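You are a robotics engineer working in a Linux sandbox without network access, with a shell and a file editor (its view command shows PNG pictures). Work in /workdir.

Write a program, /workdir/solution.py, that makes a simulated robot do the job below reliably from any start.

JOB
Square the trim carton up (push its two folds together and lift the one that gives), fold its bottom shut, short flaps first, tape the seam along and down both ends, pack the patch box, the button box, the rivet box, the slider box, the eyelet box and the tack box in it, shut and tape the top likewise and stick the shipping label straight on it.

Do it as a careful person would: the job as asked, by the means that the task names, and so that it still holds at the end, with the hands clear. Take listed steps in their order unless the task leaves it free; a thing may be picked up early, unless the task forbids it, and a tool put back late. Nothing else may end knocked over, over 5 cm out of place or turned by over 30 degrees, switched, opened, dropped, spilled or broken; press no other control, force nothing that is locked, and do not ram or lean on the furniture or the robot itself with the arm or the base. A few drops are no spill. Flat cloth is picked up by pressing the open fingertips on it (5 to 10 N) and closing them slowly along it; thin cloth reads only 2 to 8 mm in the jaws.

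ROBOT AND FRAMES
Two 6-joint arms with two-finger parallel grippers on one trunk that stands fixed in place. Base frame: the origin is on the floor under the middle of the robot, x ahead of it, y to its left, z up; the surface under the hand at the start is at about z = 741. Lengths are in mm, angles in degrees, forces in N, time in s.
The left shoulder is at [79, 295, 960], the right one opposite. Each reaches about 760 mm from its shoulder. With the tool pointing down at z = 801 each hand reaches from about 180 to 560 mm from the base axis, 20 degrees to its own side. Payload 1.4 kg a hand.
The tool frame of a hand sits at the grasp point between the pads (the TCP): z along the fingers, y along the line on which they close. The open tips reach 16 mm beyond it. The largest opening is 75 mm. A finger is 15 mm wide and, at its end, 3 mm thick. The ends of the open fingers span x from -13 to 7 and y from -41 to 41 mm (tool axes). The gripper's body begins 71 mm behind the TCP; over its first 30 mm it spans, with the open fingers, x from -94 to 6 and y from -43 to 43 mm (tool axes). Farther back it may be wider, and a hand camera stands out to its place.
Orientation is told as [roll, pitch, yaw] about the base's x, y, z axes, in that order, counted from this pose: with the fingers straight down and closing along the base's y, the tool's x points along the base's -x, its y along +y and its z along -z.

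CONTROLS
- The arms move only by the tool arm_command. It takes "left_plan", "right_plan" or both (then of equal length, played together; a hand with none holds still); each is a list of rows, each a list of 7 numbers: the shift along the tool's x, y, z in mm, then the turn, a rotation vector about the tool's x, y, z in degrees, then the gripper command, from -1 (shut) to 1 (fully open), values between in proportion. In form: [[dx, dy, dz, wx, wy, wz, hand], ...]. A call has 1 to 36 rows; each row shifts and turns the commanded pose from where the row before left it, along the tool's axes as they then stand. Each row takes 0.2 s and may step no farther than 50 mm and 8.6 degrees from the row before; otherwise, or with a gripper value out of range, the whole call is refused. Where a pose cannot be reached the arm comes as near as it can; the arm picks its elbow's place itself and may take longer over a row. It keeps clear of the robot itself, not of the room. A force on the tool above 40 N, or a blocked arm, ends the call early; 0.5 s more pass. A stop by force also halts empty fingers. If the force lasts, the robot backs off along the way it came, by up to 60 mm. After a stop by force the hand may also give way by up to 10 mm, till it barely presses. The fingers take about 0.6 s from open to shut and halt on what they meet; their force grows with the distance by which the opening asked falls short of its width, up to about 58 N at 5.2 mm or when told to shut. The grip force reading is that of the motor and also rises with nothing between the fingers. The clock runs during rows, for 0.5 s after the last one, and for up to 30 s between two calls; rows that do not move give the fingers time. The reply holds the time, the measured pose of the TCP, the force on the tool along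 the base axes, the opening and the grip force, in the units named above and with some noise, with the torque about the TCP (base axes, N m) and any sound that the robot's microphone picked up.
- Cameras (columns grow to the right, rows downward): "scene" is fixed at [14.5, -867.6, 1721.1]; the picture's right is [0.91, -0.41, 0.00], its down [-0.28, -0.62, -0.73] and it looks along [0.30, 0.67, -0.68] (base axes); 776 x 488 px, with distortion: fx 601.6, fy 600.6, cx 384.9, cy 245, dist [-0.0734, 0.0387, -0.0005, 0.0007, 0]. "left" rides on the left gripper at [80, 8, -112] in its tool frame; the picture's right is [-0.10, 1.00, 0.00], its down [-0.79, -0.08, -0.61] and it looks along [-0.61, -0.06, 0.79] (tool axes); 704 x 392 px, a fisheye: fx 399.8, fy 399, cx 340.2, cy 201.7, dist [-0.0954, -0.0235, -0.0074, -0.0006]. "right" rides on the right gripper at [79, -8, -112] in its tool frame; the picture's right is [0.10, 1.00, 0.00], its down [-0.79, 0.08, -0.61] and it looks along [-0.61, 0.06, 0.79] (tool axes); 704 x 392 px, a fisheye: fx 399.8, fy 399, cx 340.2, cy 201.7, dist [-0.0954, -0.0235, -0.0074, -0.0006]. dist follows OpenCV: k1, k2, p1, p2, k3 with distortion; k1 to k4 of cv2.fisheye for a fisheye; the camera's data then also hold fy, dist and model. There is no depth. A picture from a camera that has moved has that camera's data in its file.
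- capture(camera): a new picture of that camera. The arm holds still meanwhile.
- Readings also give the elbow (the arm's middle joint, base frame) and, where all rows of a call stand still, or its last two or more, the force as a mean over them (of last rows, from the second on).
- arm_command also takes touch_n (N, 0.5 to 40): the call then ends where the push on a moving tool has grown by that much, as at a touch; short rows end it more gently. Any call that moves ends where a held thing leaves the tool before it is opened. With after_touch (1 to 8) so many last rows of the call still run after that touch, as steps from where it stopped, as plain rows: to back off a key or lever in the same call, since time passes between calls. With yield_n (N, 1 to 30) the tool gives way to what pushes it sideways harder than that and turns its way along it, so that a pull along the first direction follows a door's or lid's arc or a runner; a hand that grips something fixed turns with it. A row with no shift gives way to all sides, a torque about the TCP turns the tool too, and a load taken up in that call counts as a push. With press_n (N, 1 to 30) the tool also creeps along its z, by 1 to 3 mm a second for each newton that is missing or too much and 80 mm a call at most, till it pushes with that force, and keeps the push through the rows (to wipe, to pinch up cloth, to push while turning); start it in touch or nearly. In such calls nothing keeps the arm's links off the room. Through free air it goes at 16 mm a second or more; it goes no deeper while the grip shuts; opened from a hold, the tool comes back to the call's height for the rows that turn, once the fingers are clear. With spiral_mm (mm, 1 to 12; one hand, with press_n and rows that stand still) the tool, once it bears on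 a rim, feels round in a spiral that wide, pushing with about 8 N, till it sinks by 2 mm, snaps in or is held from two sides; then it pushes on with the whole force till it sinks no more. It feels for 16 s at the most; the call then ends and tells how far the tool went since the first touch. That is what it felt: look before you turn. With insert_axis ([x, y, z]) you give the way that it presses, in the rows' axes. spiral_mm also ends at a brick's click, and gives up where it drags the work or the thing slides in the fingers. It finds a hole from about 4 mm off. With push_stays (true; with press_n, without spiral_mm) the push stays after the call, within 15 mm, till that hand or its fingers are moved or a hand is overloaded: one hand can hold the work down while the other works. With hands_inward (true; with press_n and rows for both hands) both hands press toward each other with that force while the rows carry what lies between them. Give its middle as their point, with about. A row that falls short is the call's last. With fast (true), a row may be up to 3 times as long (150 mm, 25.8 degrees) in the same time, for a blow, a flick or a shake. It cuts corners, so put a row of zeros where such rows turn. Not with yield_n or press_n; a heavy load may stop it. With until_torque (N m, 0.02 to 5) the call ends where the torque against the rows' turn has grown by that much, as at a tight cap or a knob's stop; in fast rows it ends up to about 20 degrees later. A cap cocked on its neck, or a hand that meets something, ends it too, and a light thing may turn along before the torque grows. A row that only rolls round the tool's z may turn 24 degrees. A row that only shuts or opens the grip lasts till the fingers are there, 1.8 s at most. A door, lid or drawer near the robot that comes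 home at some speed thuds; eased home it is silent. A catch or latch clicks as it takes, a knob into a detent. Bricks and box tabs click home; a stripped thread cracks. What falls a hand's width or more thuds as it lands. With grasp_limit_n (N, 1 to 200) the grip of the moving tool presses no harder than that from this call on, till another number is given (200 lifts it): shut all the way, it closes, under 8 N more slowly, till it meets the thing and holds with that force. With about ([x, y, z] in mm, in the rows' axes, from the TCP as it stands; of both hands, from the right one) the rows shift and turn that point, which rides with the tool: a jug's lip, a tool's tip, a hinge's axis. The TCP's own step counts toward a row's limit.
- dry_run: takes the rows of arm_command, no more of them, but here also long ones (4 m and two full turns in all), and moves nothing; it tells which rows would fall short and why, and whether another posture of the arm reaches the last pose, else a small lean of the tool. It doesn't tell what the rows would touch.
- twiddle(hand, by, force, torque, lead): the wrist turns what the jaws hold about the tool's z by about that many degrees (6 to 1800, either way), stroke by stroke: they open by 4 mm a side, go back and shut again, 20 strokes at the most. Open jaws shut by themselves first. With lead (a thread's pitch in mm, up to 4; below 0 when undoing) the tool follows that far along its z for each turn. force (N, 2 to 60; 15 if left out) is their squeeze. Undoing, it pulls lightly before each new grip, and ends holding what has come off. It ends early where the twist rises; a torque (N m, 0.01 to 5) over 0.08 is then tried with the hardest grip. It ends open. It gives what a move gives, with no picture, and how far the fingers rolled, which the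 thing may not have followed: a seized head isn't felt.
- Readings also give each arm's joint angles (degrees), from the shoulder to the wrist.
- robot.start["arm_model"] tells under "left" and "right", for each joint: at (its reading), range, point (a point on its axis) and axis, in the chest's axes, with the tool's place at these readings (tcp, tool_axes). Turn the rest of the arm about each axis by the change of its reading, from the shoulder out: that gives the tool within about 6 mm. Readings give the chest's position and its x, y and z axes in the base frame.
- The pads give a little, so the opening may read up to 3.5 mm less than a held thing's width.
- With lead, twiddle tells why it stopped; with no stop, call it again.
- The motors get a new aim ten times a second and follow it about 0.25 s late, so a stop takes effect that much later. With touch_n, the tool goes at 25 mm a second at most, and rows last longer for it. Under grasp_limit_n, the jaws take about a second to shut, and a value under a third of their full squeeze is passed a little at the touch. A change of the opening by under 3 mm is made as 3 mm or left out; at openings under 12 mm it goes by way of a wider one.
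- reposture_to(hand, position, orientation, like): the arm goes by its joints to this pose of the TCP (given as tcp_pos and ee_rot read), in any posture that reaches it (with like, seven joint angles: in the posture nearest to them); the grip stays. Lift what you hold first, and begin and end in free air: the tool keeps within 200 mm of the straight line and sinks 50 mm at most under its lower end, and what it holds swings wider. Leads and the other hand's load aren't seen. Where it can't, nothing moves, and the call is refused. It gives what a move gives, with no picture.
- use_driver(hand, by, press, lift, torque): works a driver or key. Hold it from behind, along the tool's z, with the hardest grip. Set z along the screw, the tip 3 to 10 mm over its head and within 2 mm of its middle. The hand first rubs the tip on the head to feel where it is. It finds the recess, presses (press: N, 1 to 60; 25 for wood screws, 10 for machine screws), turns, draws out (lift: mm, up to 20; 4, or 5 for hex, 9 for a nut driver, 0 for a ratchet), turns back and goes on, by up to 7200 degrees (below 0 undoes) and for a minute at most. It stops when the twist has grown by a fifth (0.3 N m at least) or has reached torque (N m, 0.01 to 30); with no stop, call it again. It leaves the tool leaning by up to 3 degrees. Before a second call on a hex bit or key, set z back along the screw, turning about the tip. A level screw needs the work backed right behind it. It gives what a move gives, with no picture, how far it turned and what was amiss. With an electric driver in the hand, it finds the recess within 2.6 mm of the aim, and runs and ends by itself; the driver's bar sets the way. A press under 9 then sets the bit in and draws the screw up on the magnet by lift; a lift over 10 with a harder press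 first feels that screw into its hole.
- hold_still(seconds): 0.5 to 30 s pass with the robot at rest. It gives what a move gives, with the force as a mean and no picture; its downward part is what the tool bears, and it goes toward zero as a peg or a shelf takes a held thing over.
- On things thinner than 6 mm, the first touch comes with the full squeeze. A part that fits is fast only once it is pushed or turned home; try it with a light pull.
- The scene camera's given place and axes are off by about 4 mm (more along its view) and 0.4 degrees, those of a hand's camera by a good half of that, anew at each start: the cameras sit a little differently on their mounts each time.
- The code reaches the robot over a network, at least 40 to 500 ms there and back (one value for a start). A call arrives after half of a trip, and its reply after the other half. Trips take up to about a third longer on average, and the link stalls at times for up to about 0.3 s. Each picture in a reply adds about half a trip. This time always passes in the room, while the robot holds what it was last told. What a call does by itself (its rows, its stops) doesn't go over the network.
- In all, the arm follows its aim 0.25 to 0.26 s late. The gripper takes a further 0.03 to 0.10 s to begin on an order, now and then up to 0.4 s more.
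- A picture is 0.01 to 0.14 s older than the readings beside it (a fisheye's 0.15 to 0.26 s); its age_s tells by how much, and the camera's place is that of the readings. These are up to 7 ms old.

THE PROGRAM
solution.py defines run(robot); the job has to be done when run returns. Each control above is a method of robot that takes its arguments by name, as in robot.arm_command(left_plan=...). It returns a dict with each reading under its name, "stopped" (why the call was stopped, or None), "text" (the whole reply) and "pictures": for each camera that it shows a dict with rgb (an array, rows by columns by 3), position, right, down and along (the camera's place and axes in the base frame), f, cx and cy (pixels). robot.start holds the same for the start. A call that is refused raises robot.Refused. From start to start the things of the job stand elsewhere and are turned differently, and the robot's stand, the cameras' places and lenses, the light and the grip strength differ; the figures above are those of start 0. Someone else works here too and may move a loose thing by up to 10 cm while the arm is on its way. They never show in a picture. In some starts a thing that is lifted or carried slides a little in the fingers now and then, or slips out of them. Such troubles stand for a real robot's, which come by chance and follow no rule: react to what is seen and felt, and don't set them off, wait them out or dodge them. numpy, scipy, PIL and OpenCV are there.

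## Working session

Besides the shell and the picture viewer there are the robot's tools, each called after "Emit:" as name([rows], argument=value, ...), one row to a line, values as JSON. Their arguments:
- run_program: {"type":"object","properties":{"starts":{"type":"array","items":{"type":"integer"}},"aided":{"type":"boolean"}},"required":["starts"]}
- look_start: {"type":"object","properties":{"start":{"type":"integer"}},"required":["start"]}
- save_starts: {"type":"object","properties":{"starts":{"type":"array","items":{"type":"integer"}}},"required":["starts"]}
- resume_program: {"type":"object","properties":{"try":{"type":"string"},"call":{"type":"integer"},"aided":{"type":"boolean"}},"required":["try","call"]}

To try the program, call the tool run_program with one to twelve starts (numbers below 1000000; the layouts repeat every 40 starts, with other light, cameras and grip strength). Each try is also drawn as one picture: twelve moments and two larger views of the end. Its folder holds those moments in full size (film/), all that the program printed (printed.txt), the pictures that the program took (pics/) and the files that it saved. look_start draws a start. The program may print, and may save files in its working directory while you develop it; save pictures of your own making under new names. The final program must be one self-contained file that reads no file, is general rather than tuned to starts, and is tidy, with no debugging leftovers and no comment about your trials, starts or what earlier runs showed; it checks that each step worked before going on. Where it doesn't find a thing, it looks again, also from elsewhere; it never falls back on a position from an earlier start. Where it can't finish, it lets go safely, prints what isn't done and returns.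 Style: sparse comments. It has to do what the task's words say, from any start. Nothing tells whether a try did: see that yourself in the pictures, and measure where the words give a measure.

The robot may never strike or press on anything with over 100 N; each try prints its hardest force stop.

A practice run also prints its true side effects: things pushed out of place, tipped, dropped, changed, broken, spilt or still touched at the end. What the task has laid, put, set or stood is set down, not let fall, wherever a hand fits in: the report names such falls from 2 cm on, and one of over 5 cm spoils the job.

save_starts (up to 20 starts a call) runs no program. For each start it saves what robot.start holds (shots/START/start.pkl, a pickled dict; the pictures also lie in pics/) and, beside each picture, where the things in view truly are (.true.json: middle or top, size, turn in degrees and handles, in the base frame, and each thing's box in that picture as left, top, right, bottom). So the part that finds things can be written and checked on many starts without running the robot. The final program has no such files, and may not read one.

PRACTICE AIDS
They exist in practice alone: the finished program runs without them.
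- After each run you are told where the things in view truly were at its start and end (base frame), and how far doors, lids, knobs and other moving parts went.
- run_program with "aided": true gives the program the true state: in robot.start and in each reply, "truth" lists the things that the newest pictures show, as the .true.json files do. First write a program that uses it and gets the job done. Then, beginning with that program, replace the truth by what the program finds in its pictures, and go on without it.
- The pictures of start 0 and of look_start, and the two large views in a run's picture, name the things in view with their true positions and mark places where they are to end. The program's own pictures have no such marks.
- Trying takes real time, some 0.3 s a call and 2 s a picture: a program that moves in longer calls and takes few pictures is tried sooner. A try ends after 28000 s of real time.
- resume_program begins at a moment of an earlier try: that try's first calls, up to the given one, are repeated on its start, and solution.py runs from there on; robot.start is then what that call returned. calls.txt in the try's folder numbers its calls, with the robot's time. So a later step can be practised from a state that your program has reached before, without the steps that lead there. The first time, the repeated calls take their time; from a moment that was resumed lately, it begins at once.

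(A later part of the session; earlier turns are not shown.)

Emit:
resume_program(try="060_start12", call=205, aided=true)

```text
start 12: the program ran to its end; ended at 552 s after 157 calls; force stops 0; side effects: tc carton left is still touched; tc carton left bottom is still touched; tc gun is still touched; tc carton front bottom is still touched; picture: runs/061_start12/film.png
truly, at the start (base frame, mm): trim carton middle [459.0, -84.0, 743.0], turned -83.0 degrees; patch box middle [545.0, 222.0, 758.0], turned -107.0 degrees; trim carton inside top [415.0, -89.0, 829.0], turned -83.0 degrees; button box middle [434.0, 199.0, 757.0], turned 160.0 degrees; rivet box middle [348.0, 204.0, 755.0], turned 75.0 degrees; slider box middle [401.0, 287.0, 755.0], turned -178.0 degrees; eyelet box middle [615.0, -11.0, 755.0], turned 99.0 degrees; tack box middle [625.0, 65.0, 755.0], turned -139.0 degrees; shipping label middle [498.0, -456.0, 815.0], turned -94.0 degrees; trim carton front bottom flap middle [366.0, -95.0, 743.0], turned to 0.0 degrees (shut 90.0, open 0.0); trim carton left bottom flap middle [365.0, -60.0, 750.0], turned to 0.0 degrees (shut 90.0, open 0.0); trim carton back bottom flap middle [387.0, -264.0, 753.0], turned to 0.0 degrees (shut 90.0, open 0.0); trim carton left wall middle [455.0, -49.0, 750.0], turned to 2.0 degrees (shut 90.0, open 0.0); trim carton right bottom flap middle [395.0, -298.0, 746.0], turned to -0.0 degrees (shut 90.0, open 0.0); trim carton back wall middle [480.0, -252.0, 753.0], turned to 178.0 degrees (shut 90.0, open 0.0); trim carton right wall middle [484.0, -287.0, 746.0], turned to 2.0 degrees (shut 90.0, open 0.0)
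truly, at the end (base frame, mm): trim carton middle [280.0, 11.0, 882.0], turned -4.0 degrees; patch box middle [309.0, 396.0, 758.0], turned -81.0 degrees; trim carton inside top [282.0, 98.0, 925.0], turned -4.0 degrees; button box middle [511.0, 380.0, 757.0], turned 90.0 degrees; rivet box middle [410.0, 403.0, 755.0], turned -75.0 degrees; slider box middle [431.0, 303.0, 755.0], turned -90.0 degrees; eyelet box middle [329.0, 303.0, 754.0], turned 180.0 degrees; tack box middle [557.0, 286.0, 754.0], turned -14.0 degrees; shipping label middle [498.0, -456.0, 815.0], turned -94.0 degrees; trim carton left wall middle [205.0, 93.0, 875.0], turned to 61.0 degrees (shut 90.0, open 0.0); red tape gun middle [432.0, 10.0, 1037.0], turned -67.0 degrees; trim carton left bottom flap middle [202.0, 91.0, 964.0], turned to 7.4 degrees (shut 90.0, open 0.0); trim carton front bottom flap middle [272.0, 7.0, 975.0], turned to -6.4 degrees (shut 90.0, open 0.0); trim carton right bottom flap middle [435.0, 79.0, 983.0], turned to 6.3 degrees (shut 90.0, open 0.0); trim carton back wall middle [371.0, 157.0, 887.0], turned to 119.0 degrees (shut 90.0, open 0.0); trim carton left top flap middle [212.0, 92.0, 785.0], turned to 0.2 degrees (shut 90.0, open 0.0)
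truly, parts that move: trim carton front bottom flap turns from 90 (shut) to 0 (open) degrees: 0 at the start, -6.7 to 6.7 on the way, -6.4 at the end; trim carton left bottom flap turns from 90 (shut) to 0 (open) degrees: 0 at the start, -1.2 to 7.7 on the way, 7.4 at the end; trim carton back bottom flap turns from 90 (shut) to 0 (open) degrees: 0 at the start, 0 to 3.3 on the way, 0.9 at the end; trim carton left wall turns from 90 (shut) to 0 (open) degrees: 2 at the start, 2 to 135 on the way, 61 at the end; trim carton right bottom flap turns from 90 (shut) to 0 (open) degrees: -0 at the start, -1.7 to 6.3 on the way, 6.3 at the end; trim carton back wall turns from 90 (shut) to 0 (open) degrees: 178 at the start, 45 to 178 on the way, 119 at the end; trim carton right wall turns from 90 (shut) to 0 (open) degrees: 2 at the start, 2 to 135 on the way, 62.5 at the end; trim carton left top flap turns from 90 (shut) to 0 (open) degrees: 0 at the start, 0 to 0.2 on the way, 0.2 at the end
```

```bash
cd /workdir && W=130 ./lg.sh 061 12 "at the flaps" | head -16 | sed 's/|.*$//'; python3 vw.py 61:12 3 1.3 "(250,60,650,380)" "3,4,5,6,7,8"
```

```text
#207 at the flaps  >C 374,-10,877 yaw 3 up 0,0,100 sh 84
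#209 fold 0 extra 0.9  >C 374,-10,877 yaw 3 up 0,0,100 sh 84
#211 fold 15 extra 0.0  >C 400,-6,878 yaw 20 up 0,0,100 sh 67 fl 0,0,0,4
#213 fold 30 extra 0.0  >C 414,2,878 yaw 29 up 0,0,100 sh 60 fl 0,0,0,2
#215 fold 45 extra 0.0  >C 418,4,877 yaw 32 up 0,0,100 sh 58 fl 0,0,0,1
#217 fold 60 extra 0.0  >C 420,5,877 yaw 33 up 0,0,100 sh 58 fl 0,0,0,1
#219 fold 75 extra 0.0  >C 421,6,877 yaw 33 up 0,0,100 sh 59 fl 0,0,0,1
#221 fold 90 extra 0.0  >C 421,6,877 yaw 33 up 0,0,100 sh 60 fl 0,0,0,1
#223 fold 105 extra 0.0  >C 422,7,877 yaw 33 up 0,0,100 sh 60 fl 0,0,0,1
#225 fold 120 extra 0.0  >C 422,6,877 yaw 33 up 0,0,100 sh 62 fl 0,0,0,1
#227 fold 135 extra 0.0  >C 422,6,877 yaw 33 up 0,0,100 sh 62 fl 0,0,0,1
#229 fold 146 extra 0.0  >C 422,6,877 yaw 33 up 0,0,100 sh 62 fl 0,0,0,1
#231 fold 158 extra 0.0  >C 422,6,877 yaw 33 up 0,0,100 sh 62 fl 0,0,0,1
#234 fold 0 extra 1.1  >C 422,6,877 yaw 33 up 0,0,100 sh 62 fl 0,0,0,1
#236 fold 15 extra 0.0  >C 412,-1,877 yaw 41 up 0,0,100 sh 54 fl 0,3,0,1
#238 fold 30 extra 0.0  >C 405,-8,877 yaw 45 up 0,0,100 sh 49 fl 0,2,0,1
```

View /workdir/tmp/m.png

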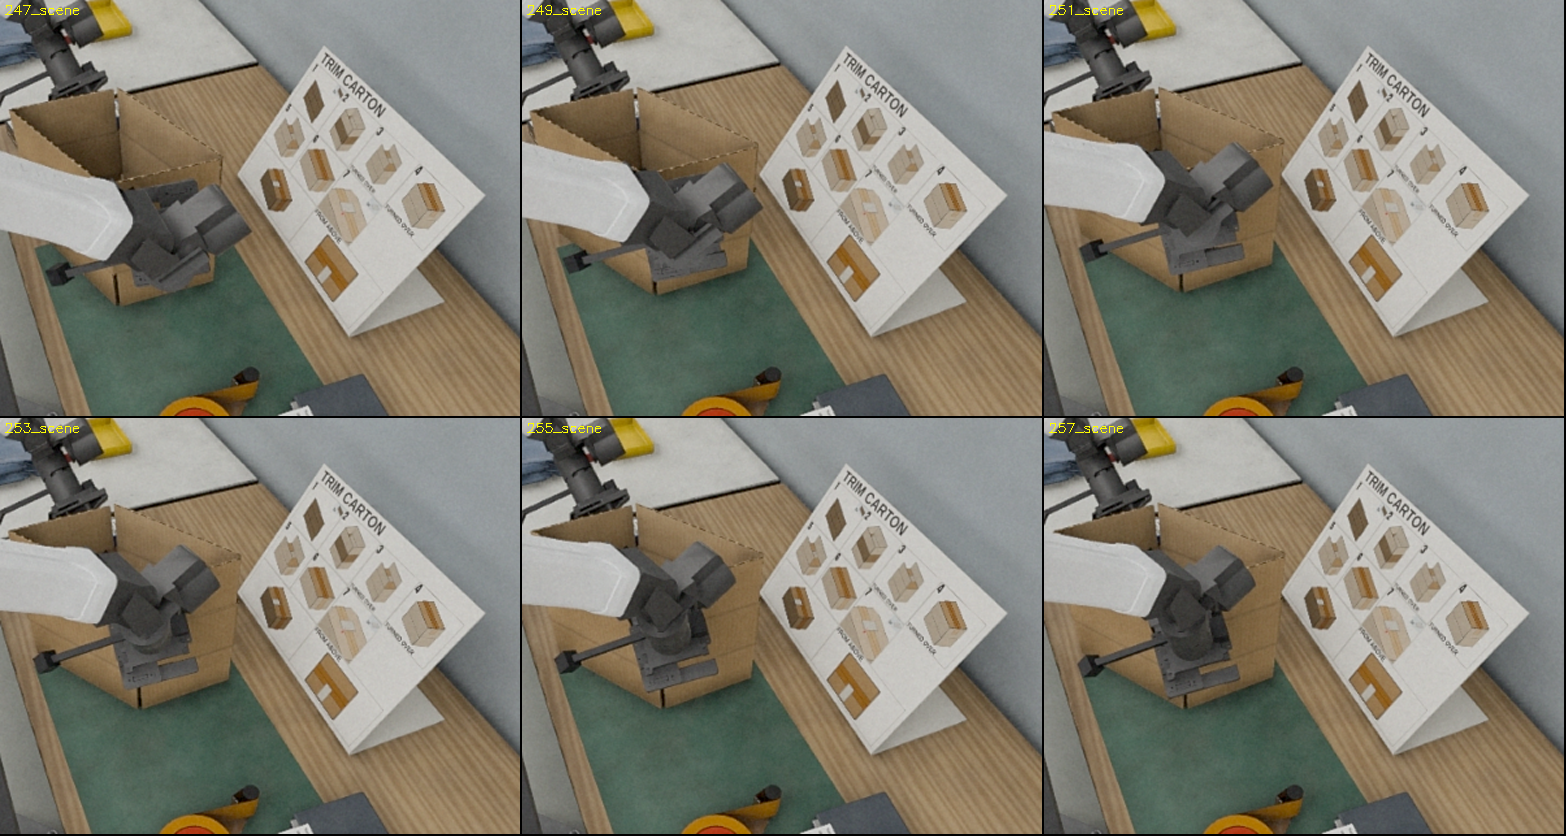

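```bash
cd /workdir && python3 - <<'EOF'
import json,numpy as np
np.set_printoptions(suppress=True,precision=1)
for l in open('runs/061_start12/state.txt'):
    x=json.loads(l)
    if x['n'] in (206,208,210,212,214):
        print(x['n'],[(s[0],np.array(x['last'][s+'_tcp_pos'])-x['cmd'][s][0],x['last'][s+'_force']) for s in('left','right')])
EOF
for r in 049 050; do grep -E "^[xy] |lag" runs/${r}_start7/log.txt | cut -c1-75 | head -16; done; awk '/^def run\(/{f=1} f' runs/050_start7/solution.py | head -30
```

```text
206 [('l', array([ 3.7, -0.7,  2.5]), [-2.5, -0.8, 1.2]), ('r', array([ 1.7, -2.2,  3. ]), [0.6, -2.1, 1.6])]
208 [('l', array([ 0.9,  1.9, -0.8]), [1.5, 0.7, -0.6]), ('r', array([ 0.4, -1.3, -0.5]), [0.6, -1.4, 0.1])]
210 [('l', array([ 1.4,  4.4, -3.5]), [-0.5, 0.7, -0.2]), ('r', array([ 0.8, -1.7, -2. ]), [-0.5, -0.9, -1.9])]
212 [('l', array([ 0.8,  3.2, -2.6]), [1.5, 0.5, -0.5]), ('r', array([-0.1, -1.2, -4.3]), [-1.2, -0.8, -2.8])]
214 [('l', array([ 0.6,  1.8, -2. ]), [1.3, 1.0, -0.5]), ('r', array([-1.8, -0.7, -0.8]), [0.3, -0.2, -1.2])]
x 46 9
0,5,-2 0,-6,-1 l 339,82,907 rpy -41,40,60 lag -5,-17,14 F 2,-10,-2 w 59.7 r
x 46 18
0,14,-2 -1,-15,-2 l 345,82,908 rpy -42,39,60 lag -20,-33,30 F 1,-17,-2 w 59
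x 70 10
0,4,-3 0,-5,-3 l 346,79,898 rpy -60,54,34 lag -3,-11,4 F 2,-9,0 w 59.7 r 34
y 30 10
0,7,-3 0,-9,-3 l 337,72,906 rpy -31,-20,-1 lag 4,-40,32 F 0,-8,1 w 0.0 r 33
y 12 10
0,9,-2 -1,-10,-2 l 335,64,926 rpy -13,-20,0 lag 10,-56,33 F 0,-8,3 w 0.0 r 
y 55 10
0,7,-3 0,-7,-1 l 339,70,905 rpy -56,-20,-1 lag -3,-20,18 F 1,-9,-1 w 0.0 r 
y 36 10
0,8,-2 0,-7,-3 l 338,78,905 rpy -37,-20,-1 lag 1,-34,30 F 0,-8,1 w 0.0 r 33
y 42 10
0,8,-4 -1,-8,-3 l 336,76,904 rpy -43,-20,0 lag 2,-29,28 F 0,-8,0 w 0.0 r 34
x 60 10
0,4,-1 0,-5,-2 l 340,78,903 rpy -51,49,47 lag -4,-13,8 F 2,-10,-1 w 59.7 r 
def run(robot):
    a = mkarms(robot); r = a.robot
    C = stand(346,-23,90,flaps=(90,90,90,90,0,0,0,0)); expect(a, C)
    for kind, lean, pitch, gap, F in (("y",36,20,0,10),("y",42,20,0,10),("x",60,30,60,10)):
        def poses(off, f, up):
            out = {}
            for s in SIDES:
                o = C.R[:,1]*np.sign(C.R[1,1])*SIGN[s]; fw = unit(np.cross(o*SIGN[s], EZ))
                d = -EZ*cos(pitch) + fw*sin(pitch); z = d*cos(lean) - o*sin(lean)
                if kind == "x": H = axes(z, -o*cos(lean) - d*sin(lean)); pt = V(7,0,16)
                else: H = axes(z, -fw*cos(pitch) - EZ*sin(pitch)); pt = V(-3, 3*np.sign(-H[:,1]@o), 16)
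                out[s] = a.bend(s, (C.centre + EZ*(up+(20 if lean < 20 else 0)) + o*(88.25+off) - H@pt, H, gap/37.5-1), -o*f, pt)
            return out
        a.go(**{s: (*a.cmd[s], gap/37.5-1) for s in SIDES})
        a.travel(**poses(35,0,0))
        print(kind, lean, F)
        a.go(step=10, **poses(0,0,0)); a.go(step=10, **poses(0,F,0))
        a.go(step=4, **poses(0,F,22)); print(I(a.last["left_force"]), I(a.last["right_force"]), rep(a,"left"), rep(a,"right")); K = see(a, C)
        a.go(step=10, **poses(0,F,0)); a.go(step=10, **poses(35,0,0)); C = see(a, C, quiet=True); C.centre[2] = 877
    R = stand(0,0,90).R
    C = carry(a, C, 1, (420,-20), R)
    R = turn(EY, 90) @ R
    C = carry(a, C, 1, (385,-10), R, look=True)
    C = carry(a, C, 1, (365,0), turn(EY, 90) @ R, look=True)
```

```bash
cd /workdir && ls && wc -l src/*.py devlib.py mk.py t1.py t2.py && cat src/f_job.py
```

```text
allmock.sh
base.py
bot0.py
c1.py
c2.py
c3.py
c4.py
c5.py
c6.py
c7.py
c8.py
c9.py
crop.py
dev.py
dev2.py
devlib.py
geo.py
h1.py
h2.py
k10.py
k11.py
k12.py
k13.py
k14.py
k15.py
k16.py
k17.py
k18.py
k19.py
k20.py
k21.py
k22.py
k23.py
k24.py
k25.py
k26.py
k27.py
k28.py
k29.py
k9.py
last.sh
lastpic.sh
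lg.sh
mk.py
mont.py
old
pics
r1.py
report.sh
runs
shots
solution.py
src
start0
t1.py
t2.py
tmp
vw.py
  205 src/a_math.py
  309 src/b_arms.py
   93 src/b_shapes.py
   69 src/c_calib.py
  137 src/e_grips.py
  285 src/f_job.py
  106 src/g_tape.py
  162 src/h_boxes.py
    9 src/z_run.py
  183 devlib.py
   90 mk.py
    2 t1.py
    6 t2.py
 1656 total


# ---------------------------------------------------------------- the job

# Joint angles, left and right, that show the table from many sides and tell the arms' errors apart.
LOOKS = (((2, -1, 94, 75, 90, 2), (46, 2, 116, 31, 116, 22)), ((6, 29, 59, 77, 79, -35), (39, 29, 78, 53, 109, 11)),
         ((5, 40, 67, 75, 84, -85), (48, 1, 121, 12, 109, -11)), ((-14, 17, 134, -49, 57, -55), (6, 14, 129, 17, 25, 79)),
         ((-15, 16, 112, 63, 37, -49), (8, 35, 83, 46, 52, -64)), ((46, 32, 86, 61, 132, 66), (-16, 29, 123, -42, 33, 80)),
         ((33, 2, 128, 11, 111, 47), (-15, 14, 119, 6, 56, -57)), ((45, 13, 104, 2, 133, -23), (1, 12, 85, 64, 103, 31)),
         ((41, 11, 109, 46, 127, -95), (-34, 8, 84, 75, 89, -3)), ((34, -11, 96, 71, 83, -16), (34, -11, 96, 71, 83, -16)))
SEARCH = ((5, -4, 95, 78, 90, 0), (-25, -4, 95, 78, 90, 0), (34, -11, 96, 71, 83, -16), (5, 25, 65, 80, 90, 0))
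WATCH, ASIDE = V(*LOOKS[-1][0]), V(-25, -5, 92, 70, 90, 0)

# Angle, radius, lean, jaw gap, torque and slope of the push, as the fingertips follow a flap.
BRACE = (0, -8, 50, 75)
SHORT_FOLD = ((0, 68, 60, 75, 60, 75), (15, 68, 58, 75, 220, 60), (30, 68, 52, 75, 300, 45), (45, 66, 45, 75, 340, 33),
              (60, 64, 38, 75, 360, 20), (75, 62, 33, 75, 380, 10), (90, 61, 30, 75, 400, 0), (105, 60, 28, 73, 420, 0),
              (120, 60, 26, 62, 440, 0), (135, 60, 24, 50, 400, 0), (146, 60, 20, 40, 260, 0), (158, 60, 12, 28, 140, 0))
LONG_FOLD = ((0, 72, 52, 75, 80, 75), (10, 72, 52, 75, 240, 65), (20, 72, 50, 75, 360, 55), (30, 71, 48, 75, 430, 45), (45, 68, 44, 75, 470, 33),
             (60, 66, 38, 75, 480, 20), (75, 64, 33, 75, 480, 10), (90, 62, 30, 75, 520, 0))

# Across the seam and height of each box's inner lower edge, and its roll while it is set down.
# Two stacks in the middle leave the short flaps room to be bent in.
SLOTS = dict(zip(BOXES, ((-12, 0, 14), (7, 0, 4), (-15, 36, 8), (9, 34, 4), (-16, 66, 5), (10, 64, 4))))


def in_work_area(spot):
    return spot[1] < np.interp(spot[0], (520, 660), (300, 190))


class Job:
    def __init__(self, robot):
        self.arms = Arms(robot)
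        self.carton = self.gun = self.gun_home = self.gun_held = self.label = self.table = None
        self.boxes, self.aside = {}, 0.0

    # ------------------------------------------------------------ looking

    def survey(self):
        arms = self.arms
        arms.room["unknown"] = [block((500, 0, 760), (350, 700, 75)), block((760, 0, 860), (140, 400, 140))]
        views = []
        for left, right in LOOKS:
            arms.travel(left=V(*left), right=V(*right), grip=OPEN, still=2, margin=20)
            views += [arms.picture(s) for s in SIDES]
        arms.correct(fit_errors(arms.nominal, views))
        for view in views:
            view.p, view.R = camera_pose(arms.nominal[view.side], view, arms.error[view.side])
        self.table = Table(views)
        self.expect(find_flat_carton(views))
        self.label, self.gun = find_label(views), find_gun(views)
        self.boxes = {name: find_box(views, name) for name in BOXES}
        self.aside = float(np.clip(0.35 * (self.label[0][1] + 400), -10, 45))
        del arms.room["unknown"]
        arms.room.update(feeder=[feeder_block(self.label)], gun=gun_blocks(*self.gun), leaflet=self.table.leaflet)
        self.mind_boxes()

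    def expect(self, carton):
        self.carton = carton
        self.arms.room["carton"] = carton.panels()

    def watch(self, sides=SIDES):
        """Looks at the carton from above and takes over where and how it stands."""
        self.arms.travel(grip=OPEN, still=2, **{s: WATCH for s in sides})
        self.expect(fit_carton([self.arms.picture(s) for s in sides], self.carton))
        return self.carton

    def park(self, s):
        if np.abs(self.arms.aim(s) - PARK).max() > 5:
            self.arms.travel(**{s: PARK})

    def mind_boxes(self, but=None):
        self.arms.room["boxes"] = [box for name, box in self.boxes.items() if name != but]

    # ------------------------------------------------------------ squaring and moving the carton

    def squaring_room(self, carton):
        outline = np.array([carton.centre + carton.seam * u + carton.end * v for u in range(-208, 209, 52) for v in (-135, 0, 135)])
        with self.arms.supposing(OPEN, "carton", "table"):
            near = [b for name in ("feeder", "gun", "leaflet", "boxes") for b in self.arms.room[name]]
            return min(distance(outline, near), *(self.arms.ease(s, Squaring(carton).key_poses(s)) for s in SIDES))

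    def centre_flat_carton(self):
        """Drags the flat carton under two fingertips to where both hands get at its folds."""
        arms, carton = self.arms, self.carton
        places = [(x, y) for x in range(400, 309, -15) for y in range(-140, -49, 15) if self.table.holds(V((x - 70, y)))]
        goal = max((carton.rested(place, lying(yaw)) for place in places for yaw in (0, 5, -5)),
                   key=lambda c: min(self.squaring_room(c), 22) - abs(c.yaw) / 2 - abs(c.centre[0] - 400) / 20 - abs(c.centre[1] + 100) / 30)
        note("flat carton from %s %.0f to %s %.0f room %.0f" % (carton.centre, carton.yaw, goal.centre, goal.yaw, self.squaring_room(goal)))
        good = self.squaring_room(carton) > min(14, self.squaring_room(goal) - 3) and carton.centre[0] < 425
        if abs(carton.yaw) < 10 and (good or norm(carton.centre - goal.centre) < 16):
            return
        lag = {s: np.zeros(3) for s in SIDES}
        with arms.supposing(SHUT, "carton", "table"):
            how = {s: max(itertools.product((0, 35), (0, -12, -24)), key=lambda how, s=s: how[1] / 20 + min(
                15, arms.ease(s, [Squaring(at).on_top(s, *how, h)[0] for at in (carton, goal) for h in (0, 55)]))) for s in SIDES}

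        def pressing(at, force, h=8):
            aims = {s: Squaring(at).on_top(s, *how[s], h) for s in SIDES}
            return {s: arms.bend(s, pose, lag[s] - EZ * force, tip) for s, (pose, tip) in aims.items()}

        arms.travel(grip=SHUT, **pressing(carton, 0, 55))
        del arms.room["carton"]
        arms.go(step=12, **pressing(carton, 8))
        for f in (0.15, 0.35, 0.55, 0.75, 0.9, 1, 1):
            at = carton.rested(carton.centre + (goal.centre - carton.centre) * f, lying(carton.yaw + (goal.yaw - carton.yaw) * f * f))
            arms.go(step=12, **pressing(at, 8))
            lag.update({s: np.clip(0.4 * lag[s] + 0.6 * arms.force(s, TIP), -7, 7) * V(1, 1, 0) for s in SIDES})
            note("drag %.1f lag %s %s" % (f, *lag.values()), self)
        lag.update({s: np.zeros(3) for s in SIDES})
        arms.go(step=12, **pressing(goal, 0, 55))
        self.expect(goal)
        self.watch()

    def squeeze(self, plan, left, right, push, down=(4, 0), step=8):
        """Both hands push toward each other; returns the height of the right fingertip."""
        arms = self.arms
        arms.go(step=step, **{s: arms.bend(s, pose, plan.right * SIGN[s] * push - EZ * weight, point)
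                              for s, (pose, point), weight in zip(SIDES, (left, right), down)})
        note("both %d" % push, self, plan.pivot, plan.right)
        return arms.point("right", right[1])[2]

    def lead(self, plan, angle, right):
        torque = min(700, 100 + 20 * (angle - self.carton.shear))
        push = torque * (LONG + SHORT * cos(angle)) / (2 * LONG * SHORT * sin(angle))
        self.squeeze(plan, plan.left_fold(), right, push, (6, torque / (2 * LONG)))
        plan.butt(self.arms.point("left", TIP))

    def open_up(self):
        """Squeezes the folds of the flat carton till it gives, and leads the right one up and over."""
        arms, plan = self.arms, Squaring(self.carton)
        arms.travel(left=plan.left_fold(14, 45)[0], right=plan.right_fold(20, 45)[0], grip=SHUT, margin=20)
        del arms.room["carton"]
        self.squeeze(plan, plan.left_fold(12), plan.right_fold(20), 0, (3, 2), 15)
        plan.butt(arms.point("left", TIP))
        self.squeeze(plan, plan.left_fold(), plan.right_fold(0), 5, (5, 1))
        lifted = self.squeeze(plan, plan.left_fold(), plan.right_fold(0, 34), 8)
        for push in range(12, 33, 4):
            if self.squeeze(plan, plan.left_fold(), plan.right_fold(0, 34), push, step=5) > lifted + 9:
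                break
        for row in plan.ARC:
            self.lead(plan, row[0], plan.arc(*row))
        arms.go(left=[plan.left_fold()[0], plan.left_fold(15, 5)[0], plan.left_fold(40, 40)[0]], step=12,
                right=[plan.arc(90, -16, -17)[0], plan.arc(60, 0, -5, 10)[0], plan.arc(55, 0, -5, 50)[0]])
        self.expect(Carton(self.carton.centre, self.carton.R, 55).rested(plan.pivot - plan.right * (LONG - SHORT * cos(55)), self.carton.R))

    def overbend(self):
        """Bends the half-open carton past square, so that it springs back to square."""
        arms, shear, plan = self.arms, self.carton.shear, Squaring(self.carton)
        arms.travel(left=plan.left_fold(14, 45)[0], right=plan.astride(shear, off=22, up=25)[0], grip={"left": SHUT, "right": OPEN}, margin=20)
        del arms.room["carton"]
        self.squeeze(plan, plan.left_fold(12), plan.astride(shear, off=18), 0, (3, 0), 15)
        plan.butt(arms.point("left", TIP))
        for angle in [*np.arange(shear, 95, 14), 100, 108]:
            self.lead(plan, angle, plan.astride(angle))

        def press(angle, push, down, off=0, up=0):
            pose, point = plan.astride(angle, plan.PRESSER, off, up)
            return arms.bend("right", pose, -plan.right * push - EZ * down, point)

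        arms.go(left=[plan.left_fold(45, 25)[0], plan.left_fold(120, 70)[0]], right=press(110, 2, 6), step=20)
        arms.go(right=[press(angle, 2.5, 10) for angle in (112, 123, 135)], step=8)
        note("over", self, plan.pivot, plan.right)
        arms.go(right=arms.cmd["right"], rows=12)
        arms.go(right=[press(122, 0, 3), press(105, 0, 0, 5, 4), press(90, 0, 0, 15, 15), press(80, 0, 0, 25, 65)], step=12)
        self.expect(Carton(self.carton.centre, self.carton.R, 87).rested(plan.pivot - plan.right * LONG, self.carton.R))

    def square_up(self):
        for _ in range(6):
            if self.carton.shear < 30:
                self.centre_flat_carton()
                self.open_up()
            else:
                self.overbend()
            if self.watch().shear > 78:
                return
        raise Failed("the carton does not stay square")

    def clamp(self, axis, place, R):
        """The least room that a carry leaves with the best grips of both hands, and that carry."""
        clamp = Clamp(self.carton, axis, place, R)
        with self.arms.supposing(SHUT, "carton"):
            rooms, clamp.how = zip(*(self.arms.easiest(s, clamp.options(s), 18 if self.carton.R[2, 1] < -0.5 and self.carton.flaps.max() < 45 else 99) for s in SIDES))
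        note("clamp %s %s" % (np.round(rooms), clamp.how))
        return min(rooms), clamp

    def carry(self, clamp):
        arms = self.arms

        def poses(stages):
            hands = {s: [(clamp.hand(s, carton, *how, off), force) for carton, off, force in stages] for s, how in zip(SIDES, clamp.how)}
            return {s: [arms.bend(s, pose, (EZ * 0.055 - out) * force, tip) for (pose, out, tip), force in hands[s]] for s in SIDES}

        arms.travel(grip=SHUT, **{s: way[0] for s, way in poses([(clamp.start, 35, 0)]).items()})
        del arms.room["carton"]
        arms.go(step=10, **poses([(clamp.start, 0, 0), (clamp.start, 0, 10)]))
        for way in (clamp.way[:5], clamp.way[5:]):
            arms.go(step=14, **poses([(carton, 0, 10) for carton in way]))
            note("carry", self, clamp=clamp)
        arms.go(step=12, **poses([(clamp.way[-1], 0, 0), (clamp.way[-1], 35, 0)]))
        self.expect(self.carton.rested(clamp.way[-1].centre, clamp.way[-1].R))
        self.watch()

    def bring(self, place, R):
        """Carries the carton to a place between both hands."""
        room, clamp = self.clamp(0, place, R)
        if room < -4:
            raise Failed("the hands cannot carry the carton from where it is")
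        self.carry(clamp)

    def tip_over(self, place):
        """A quarter turn away from the robot."""
        self.bring(place, np.round(turn(EY, 90) @ self.carton.R))

    def stand_on_its_top(self):
        self.bring((430, -15), lying(0))
        self.tip_over((380, -10))

    def turn_over(self):
        if self.carton.yaw > 47:
            self.carry(self.clamp(1, (420, -25), upright(40))[1])
        self.bring((435, 0), upright(0))
        self.tip_over((415, 0))
        self.tip_over((380, 15))
        self.expect(self.carton.other_end())

    def slide(self, place, yaw):
        """Slides the open carton by a long flap."""
        arms, carton = self.arms, self.carton
        way = [carton.rested(carton.centre[:2] * (1 - f) + place * f, upright(carton.yaw * (1 - f) + yaw * f)) for f in np.linspace(0, 1, 9)]
        arms.travel(left=back(nip(carton), 75), right=ASIDE, grip=opening(45))
        arms.go(left=nip(carton), step=20)
        arms.jaws("left", SHUT, grasp_limit_n=200)
        del arms.room["carton"]
        arms.go(left=[nip(c) for c in way[1:]], step=15)
        arms.reach("left", nip(way[-1]), 2, tolerance=4)
        arms.jaws("left", opening(45))
        arms.go(left=back(arms.cmd["left"], 80))
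        self.expect(way[-1])
        self.watch()

    # ------------------------------------------------------------ folding

    def fold(self, flaps, tilts, plan, away):
        """Each hand in turn folds a flap, pushing as much harder as it lags, while the other braces the wall across."""
        arms, carton = self.arms, self.carton
        flaps, tilts = dict(zip(SIDES, flaps)), dict(zip(SIDES, tilts))

        def touch(s, row, off=0):
            return fingertip_on_flap(carton, flaps[s], *row[:4], tilts[s], off)

        rows, forces = {"left": BRACE, "right": plan[0]}, dict.fromkeys(SIDES, np.zeros(3))
        arms.travel(grip=OPEN, **{s: touch(s, rows[s], 28)[0] for s in SIDES})
        note("at the flaps", self)
        del arms.room["carton"]
        for other, s in OTHER.items():
            out, extra = carton.hinge(flaps[s])[1], 0.5
            if rows[s] == BRACE:
                arms.go(step=15, **{s: [touch(s, row, 12)[0] for row in (BRACE, plan[0])]})
            for rows[s] in plan:
                angle, radius, _, _, torque, slope = rows[s]
                normal = -out * cos(angle - 4) - EZ * sin(angle - 4)
                forces[s] = (-out * sin(slope) - EZ * cos(slope)) * torque / (radius * sin(angle + slope)) + normal * extra
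                forces[other] = forces[other] * EZ - out * (forces[s] @ out) * (angle < 100)
                aims = {hand: touch(hand, rows[hand]) for hand in SIDES}
                arms.go(step=9, **{hand: arms.bend(hand, pose, forces[hand], tip) for hand, (pose, tip) in aims.items()})
                extra = float(np.clip(extra + 0.75 * (arms.force(s, aims[s][1]) - forces[s]) @ normal, 0, 13 - torque / radius))
                note("fold %d extra %.1f" % (angle, extra), self)
        arms.go(rows=10, **arms.cmd)
        arms.go(step=12, **{s: [touch(s, row)[0] for row in away] for s in SIDES})

    def fold_short_flaps(self):
        if abs(self.carton.yaw) > 18:
            self.slide(V(390, 10), 0)
        self.fold((1, 3), (14, 14), SHORT_FOLD, ((120, 60, 26, 70), (90, 61, 30, 75), (60, 64, 38, 75), (30, 120, 50, 75)))
        self.carton.flaps[[1, 3]] = 92
        self.expect(self.carton)
        self.watch()

    def fold_long_flaps(self):
        self.slide(V(405, self.aside - 55), 50)
        self.fold((0, 2), (39, 3), LONG_FOLD, ((70, 64, 35, 75), (45, 68, 42, 75), (25, 125, 42, 75)))
        self.carton.flaps[[0, 2]] = 48
        self.expect(self.carton)
        self.watch()
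```

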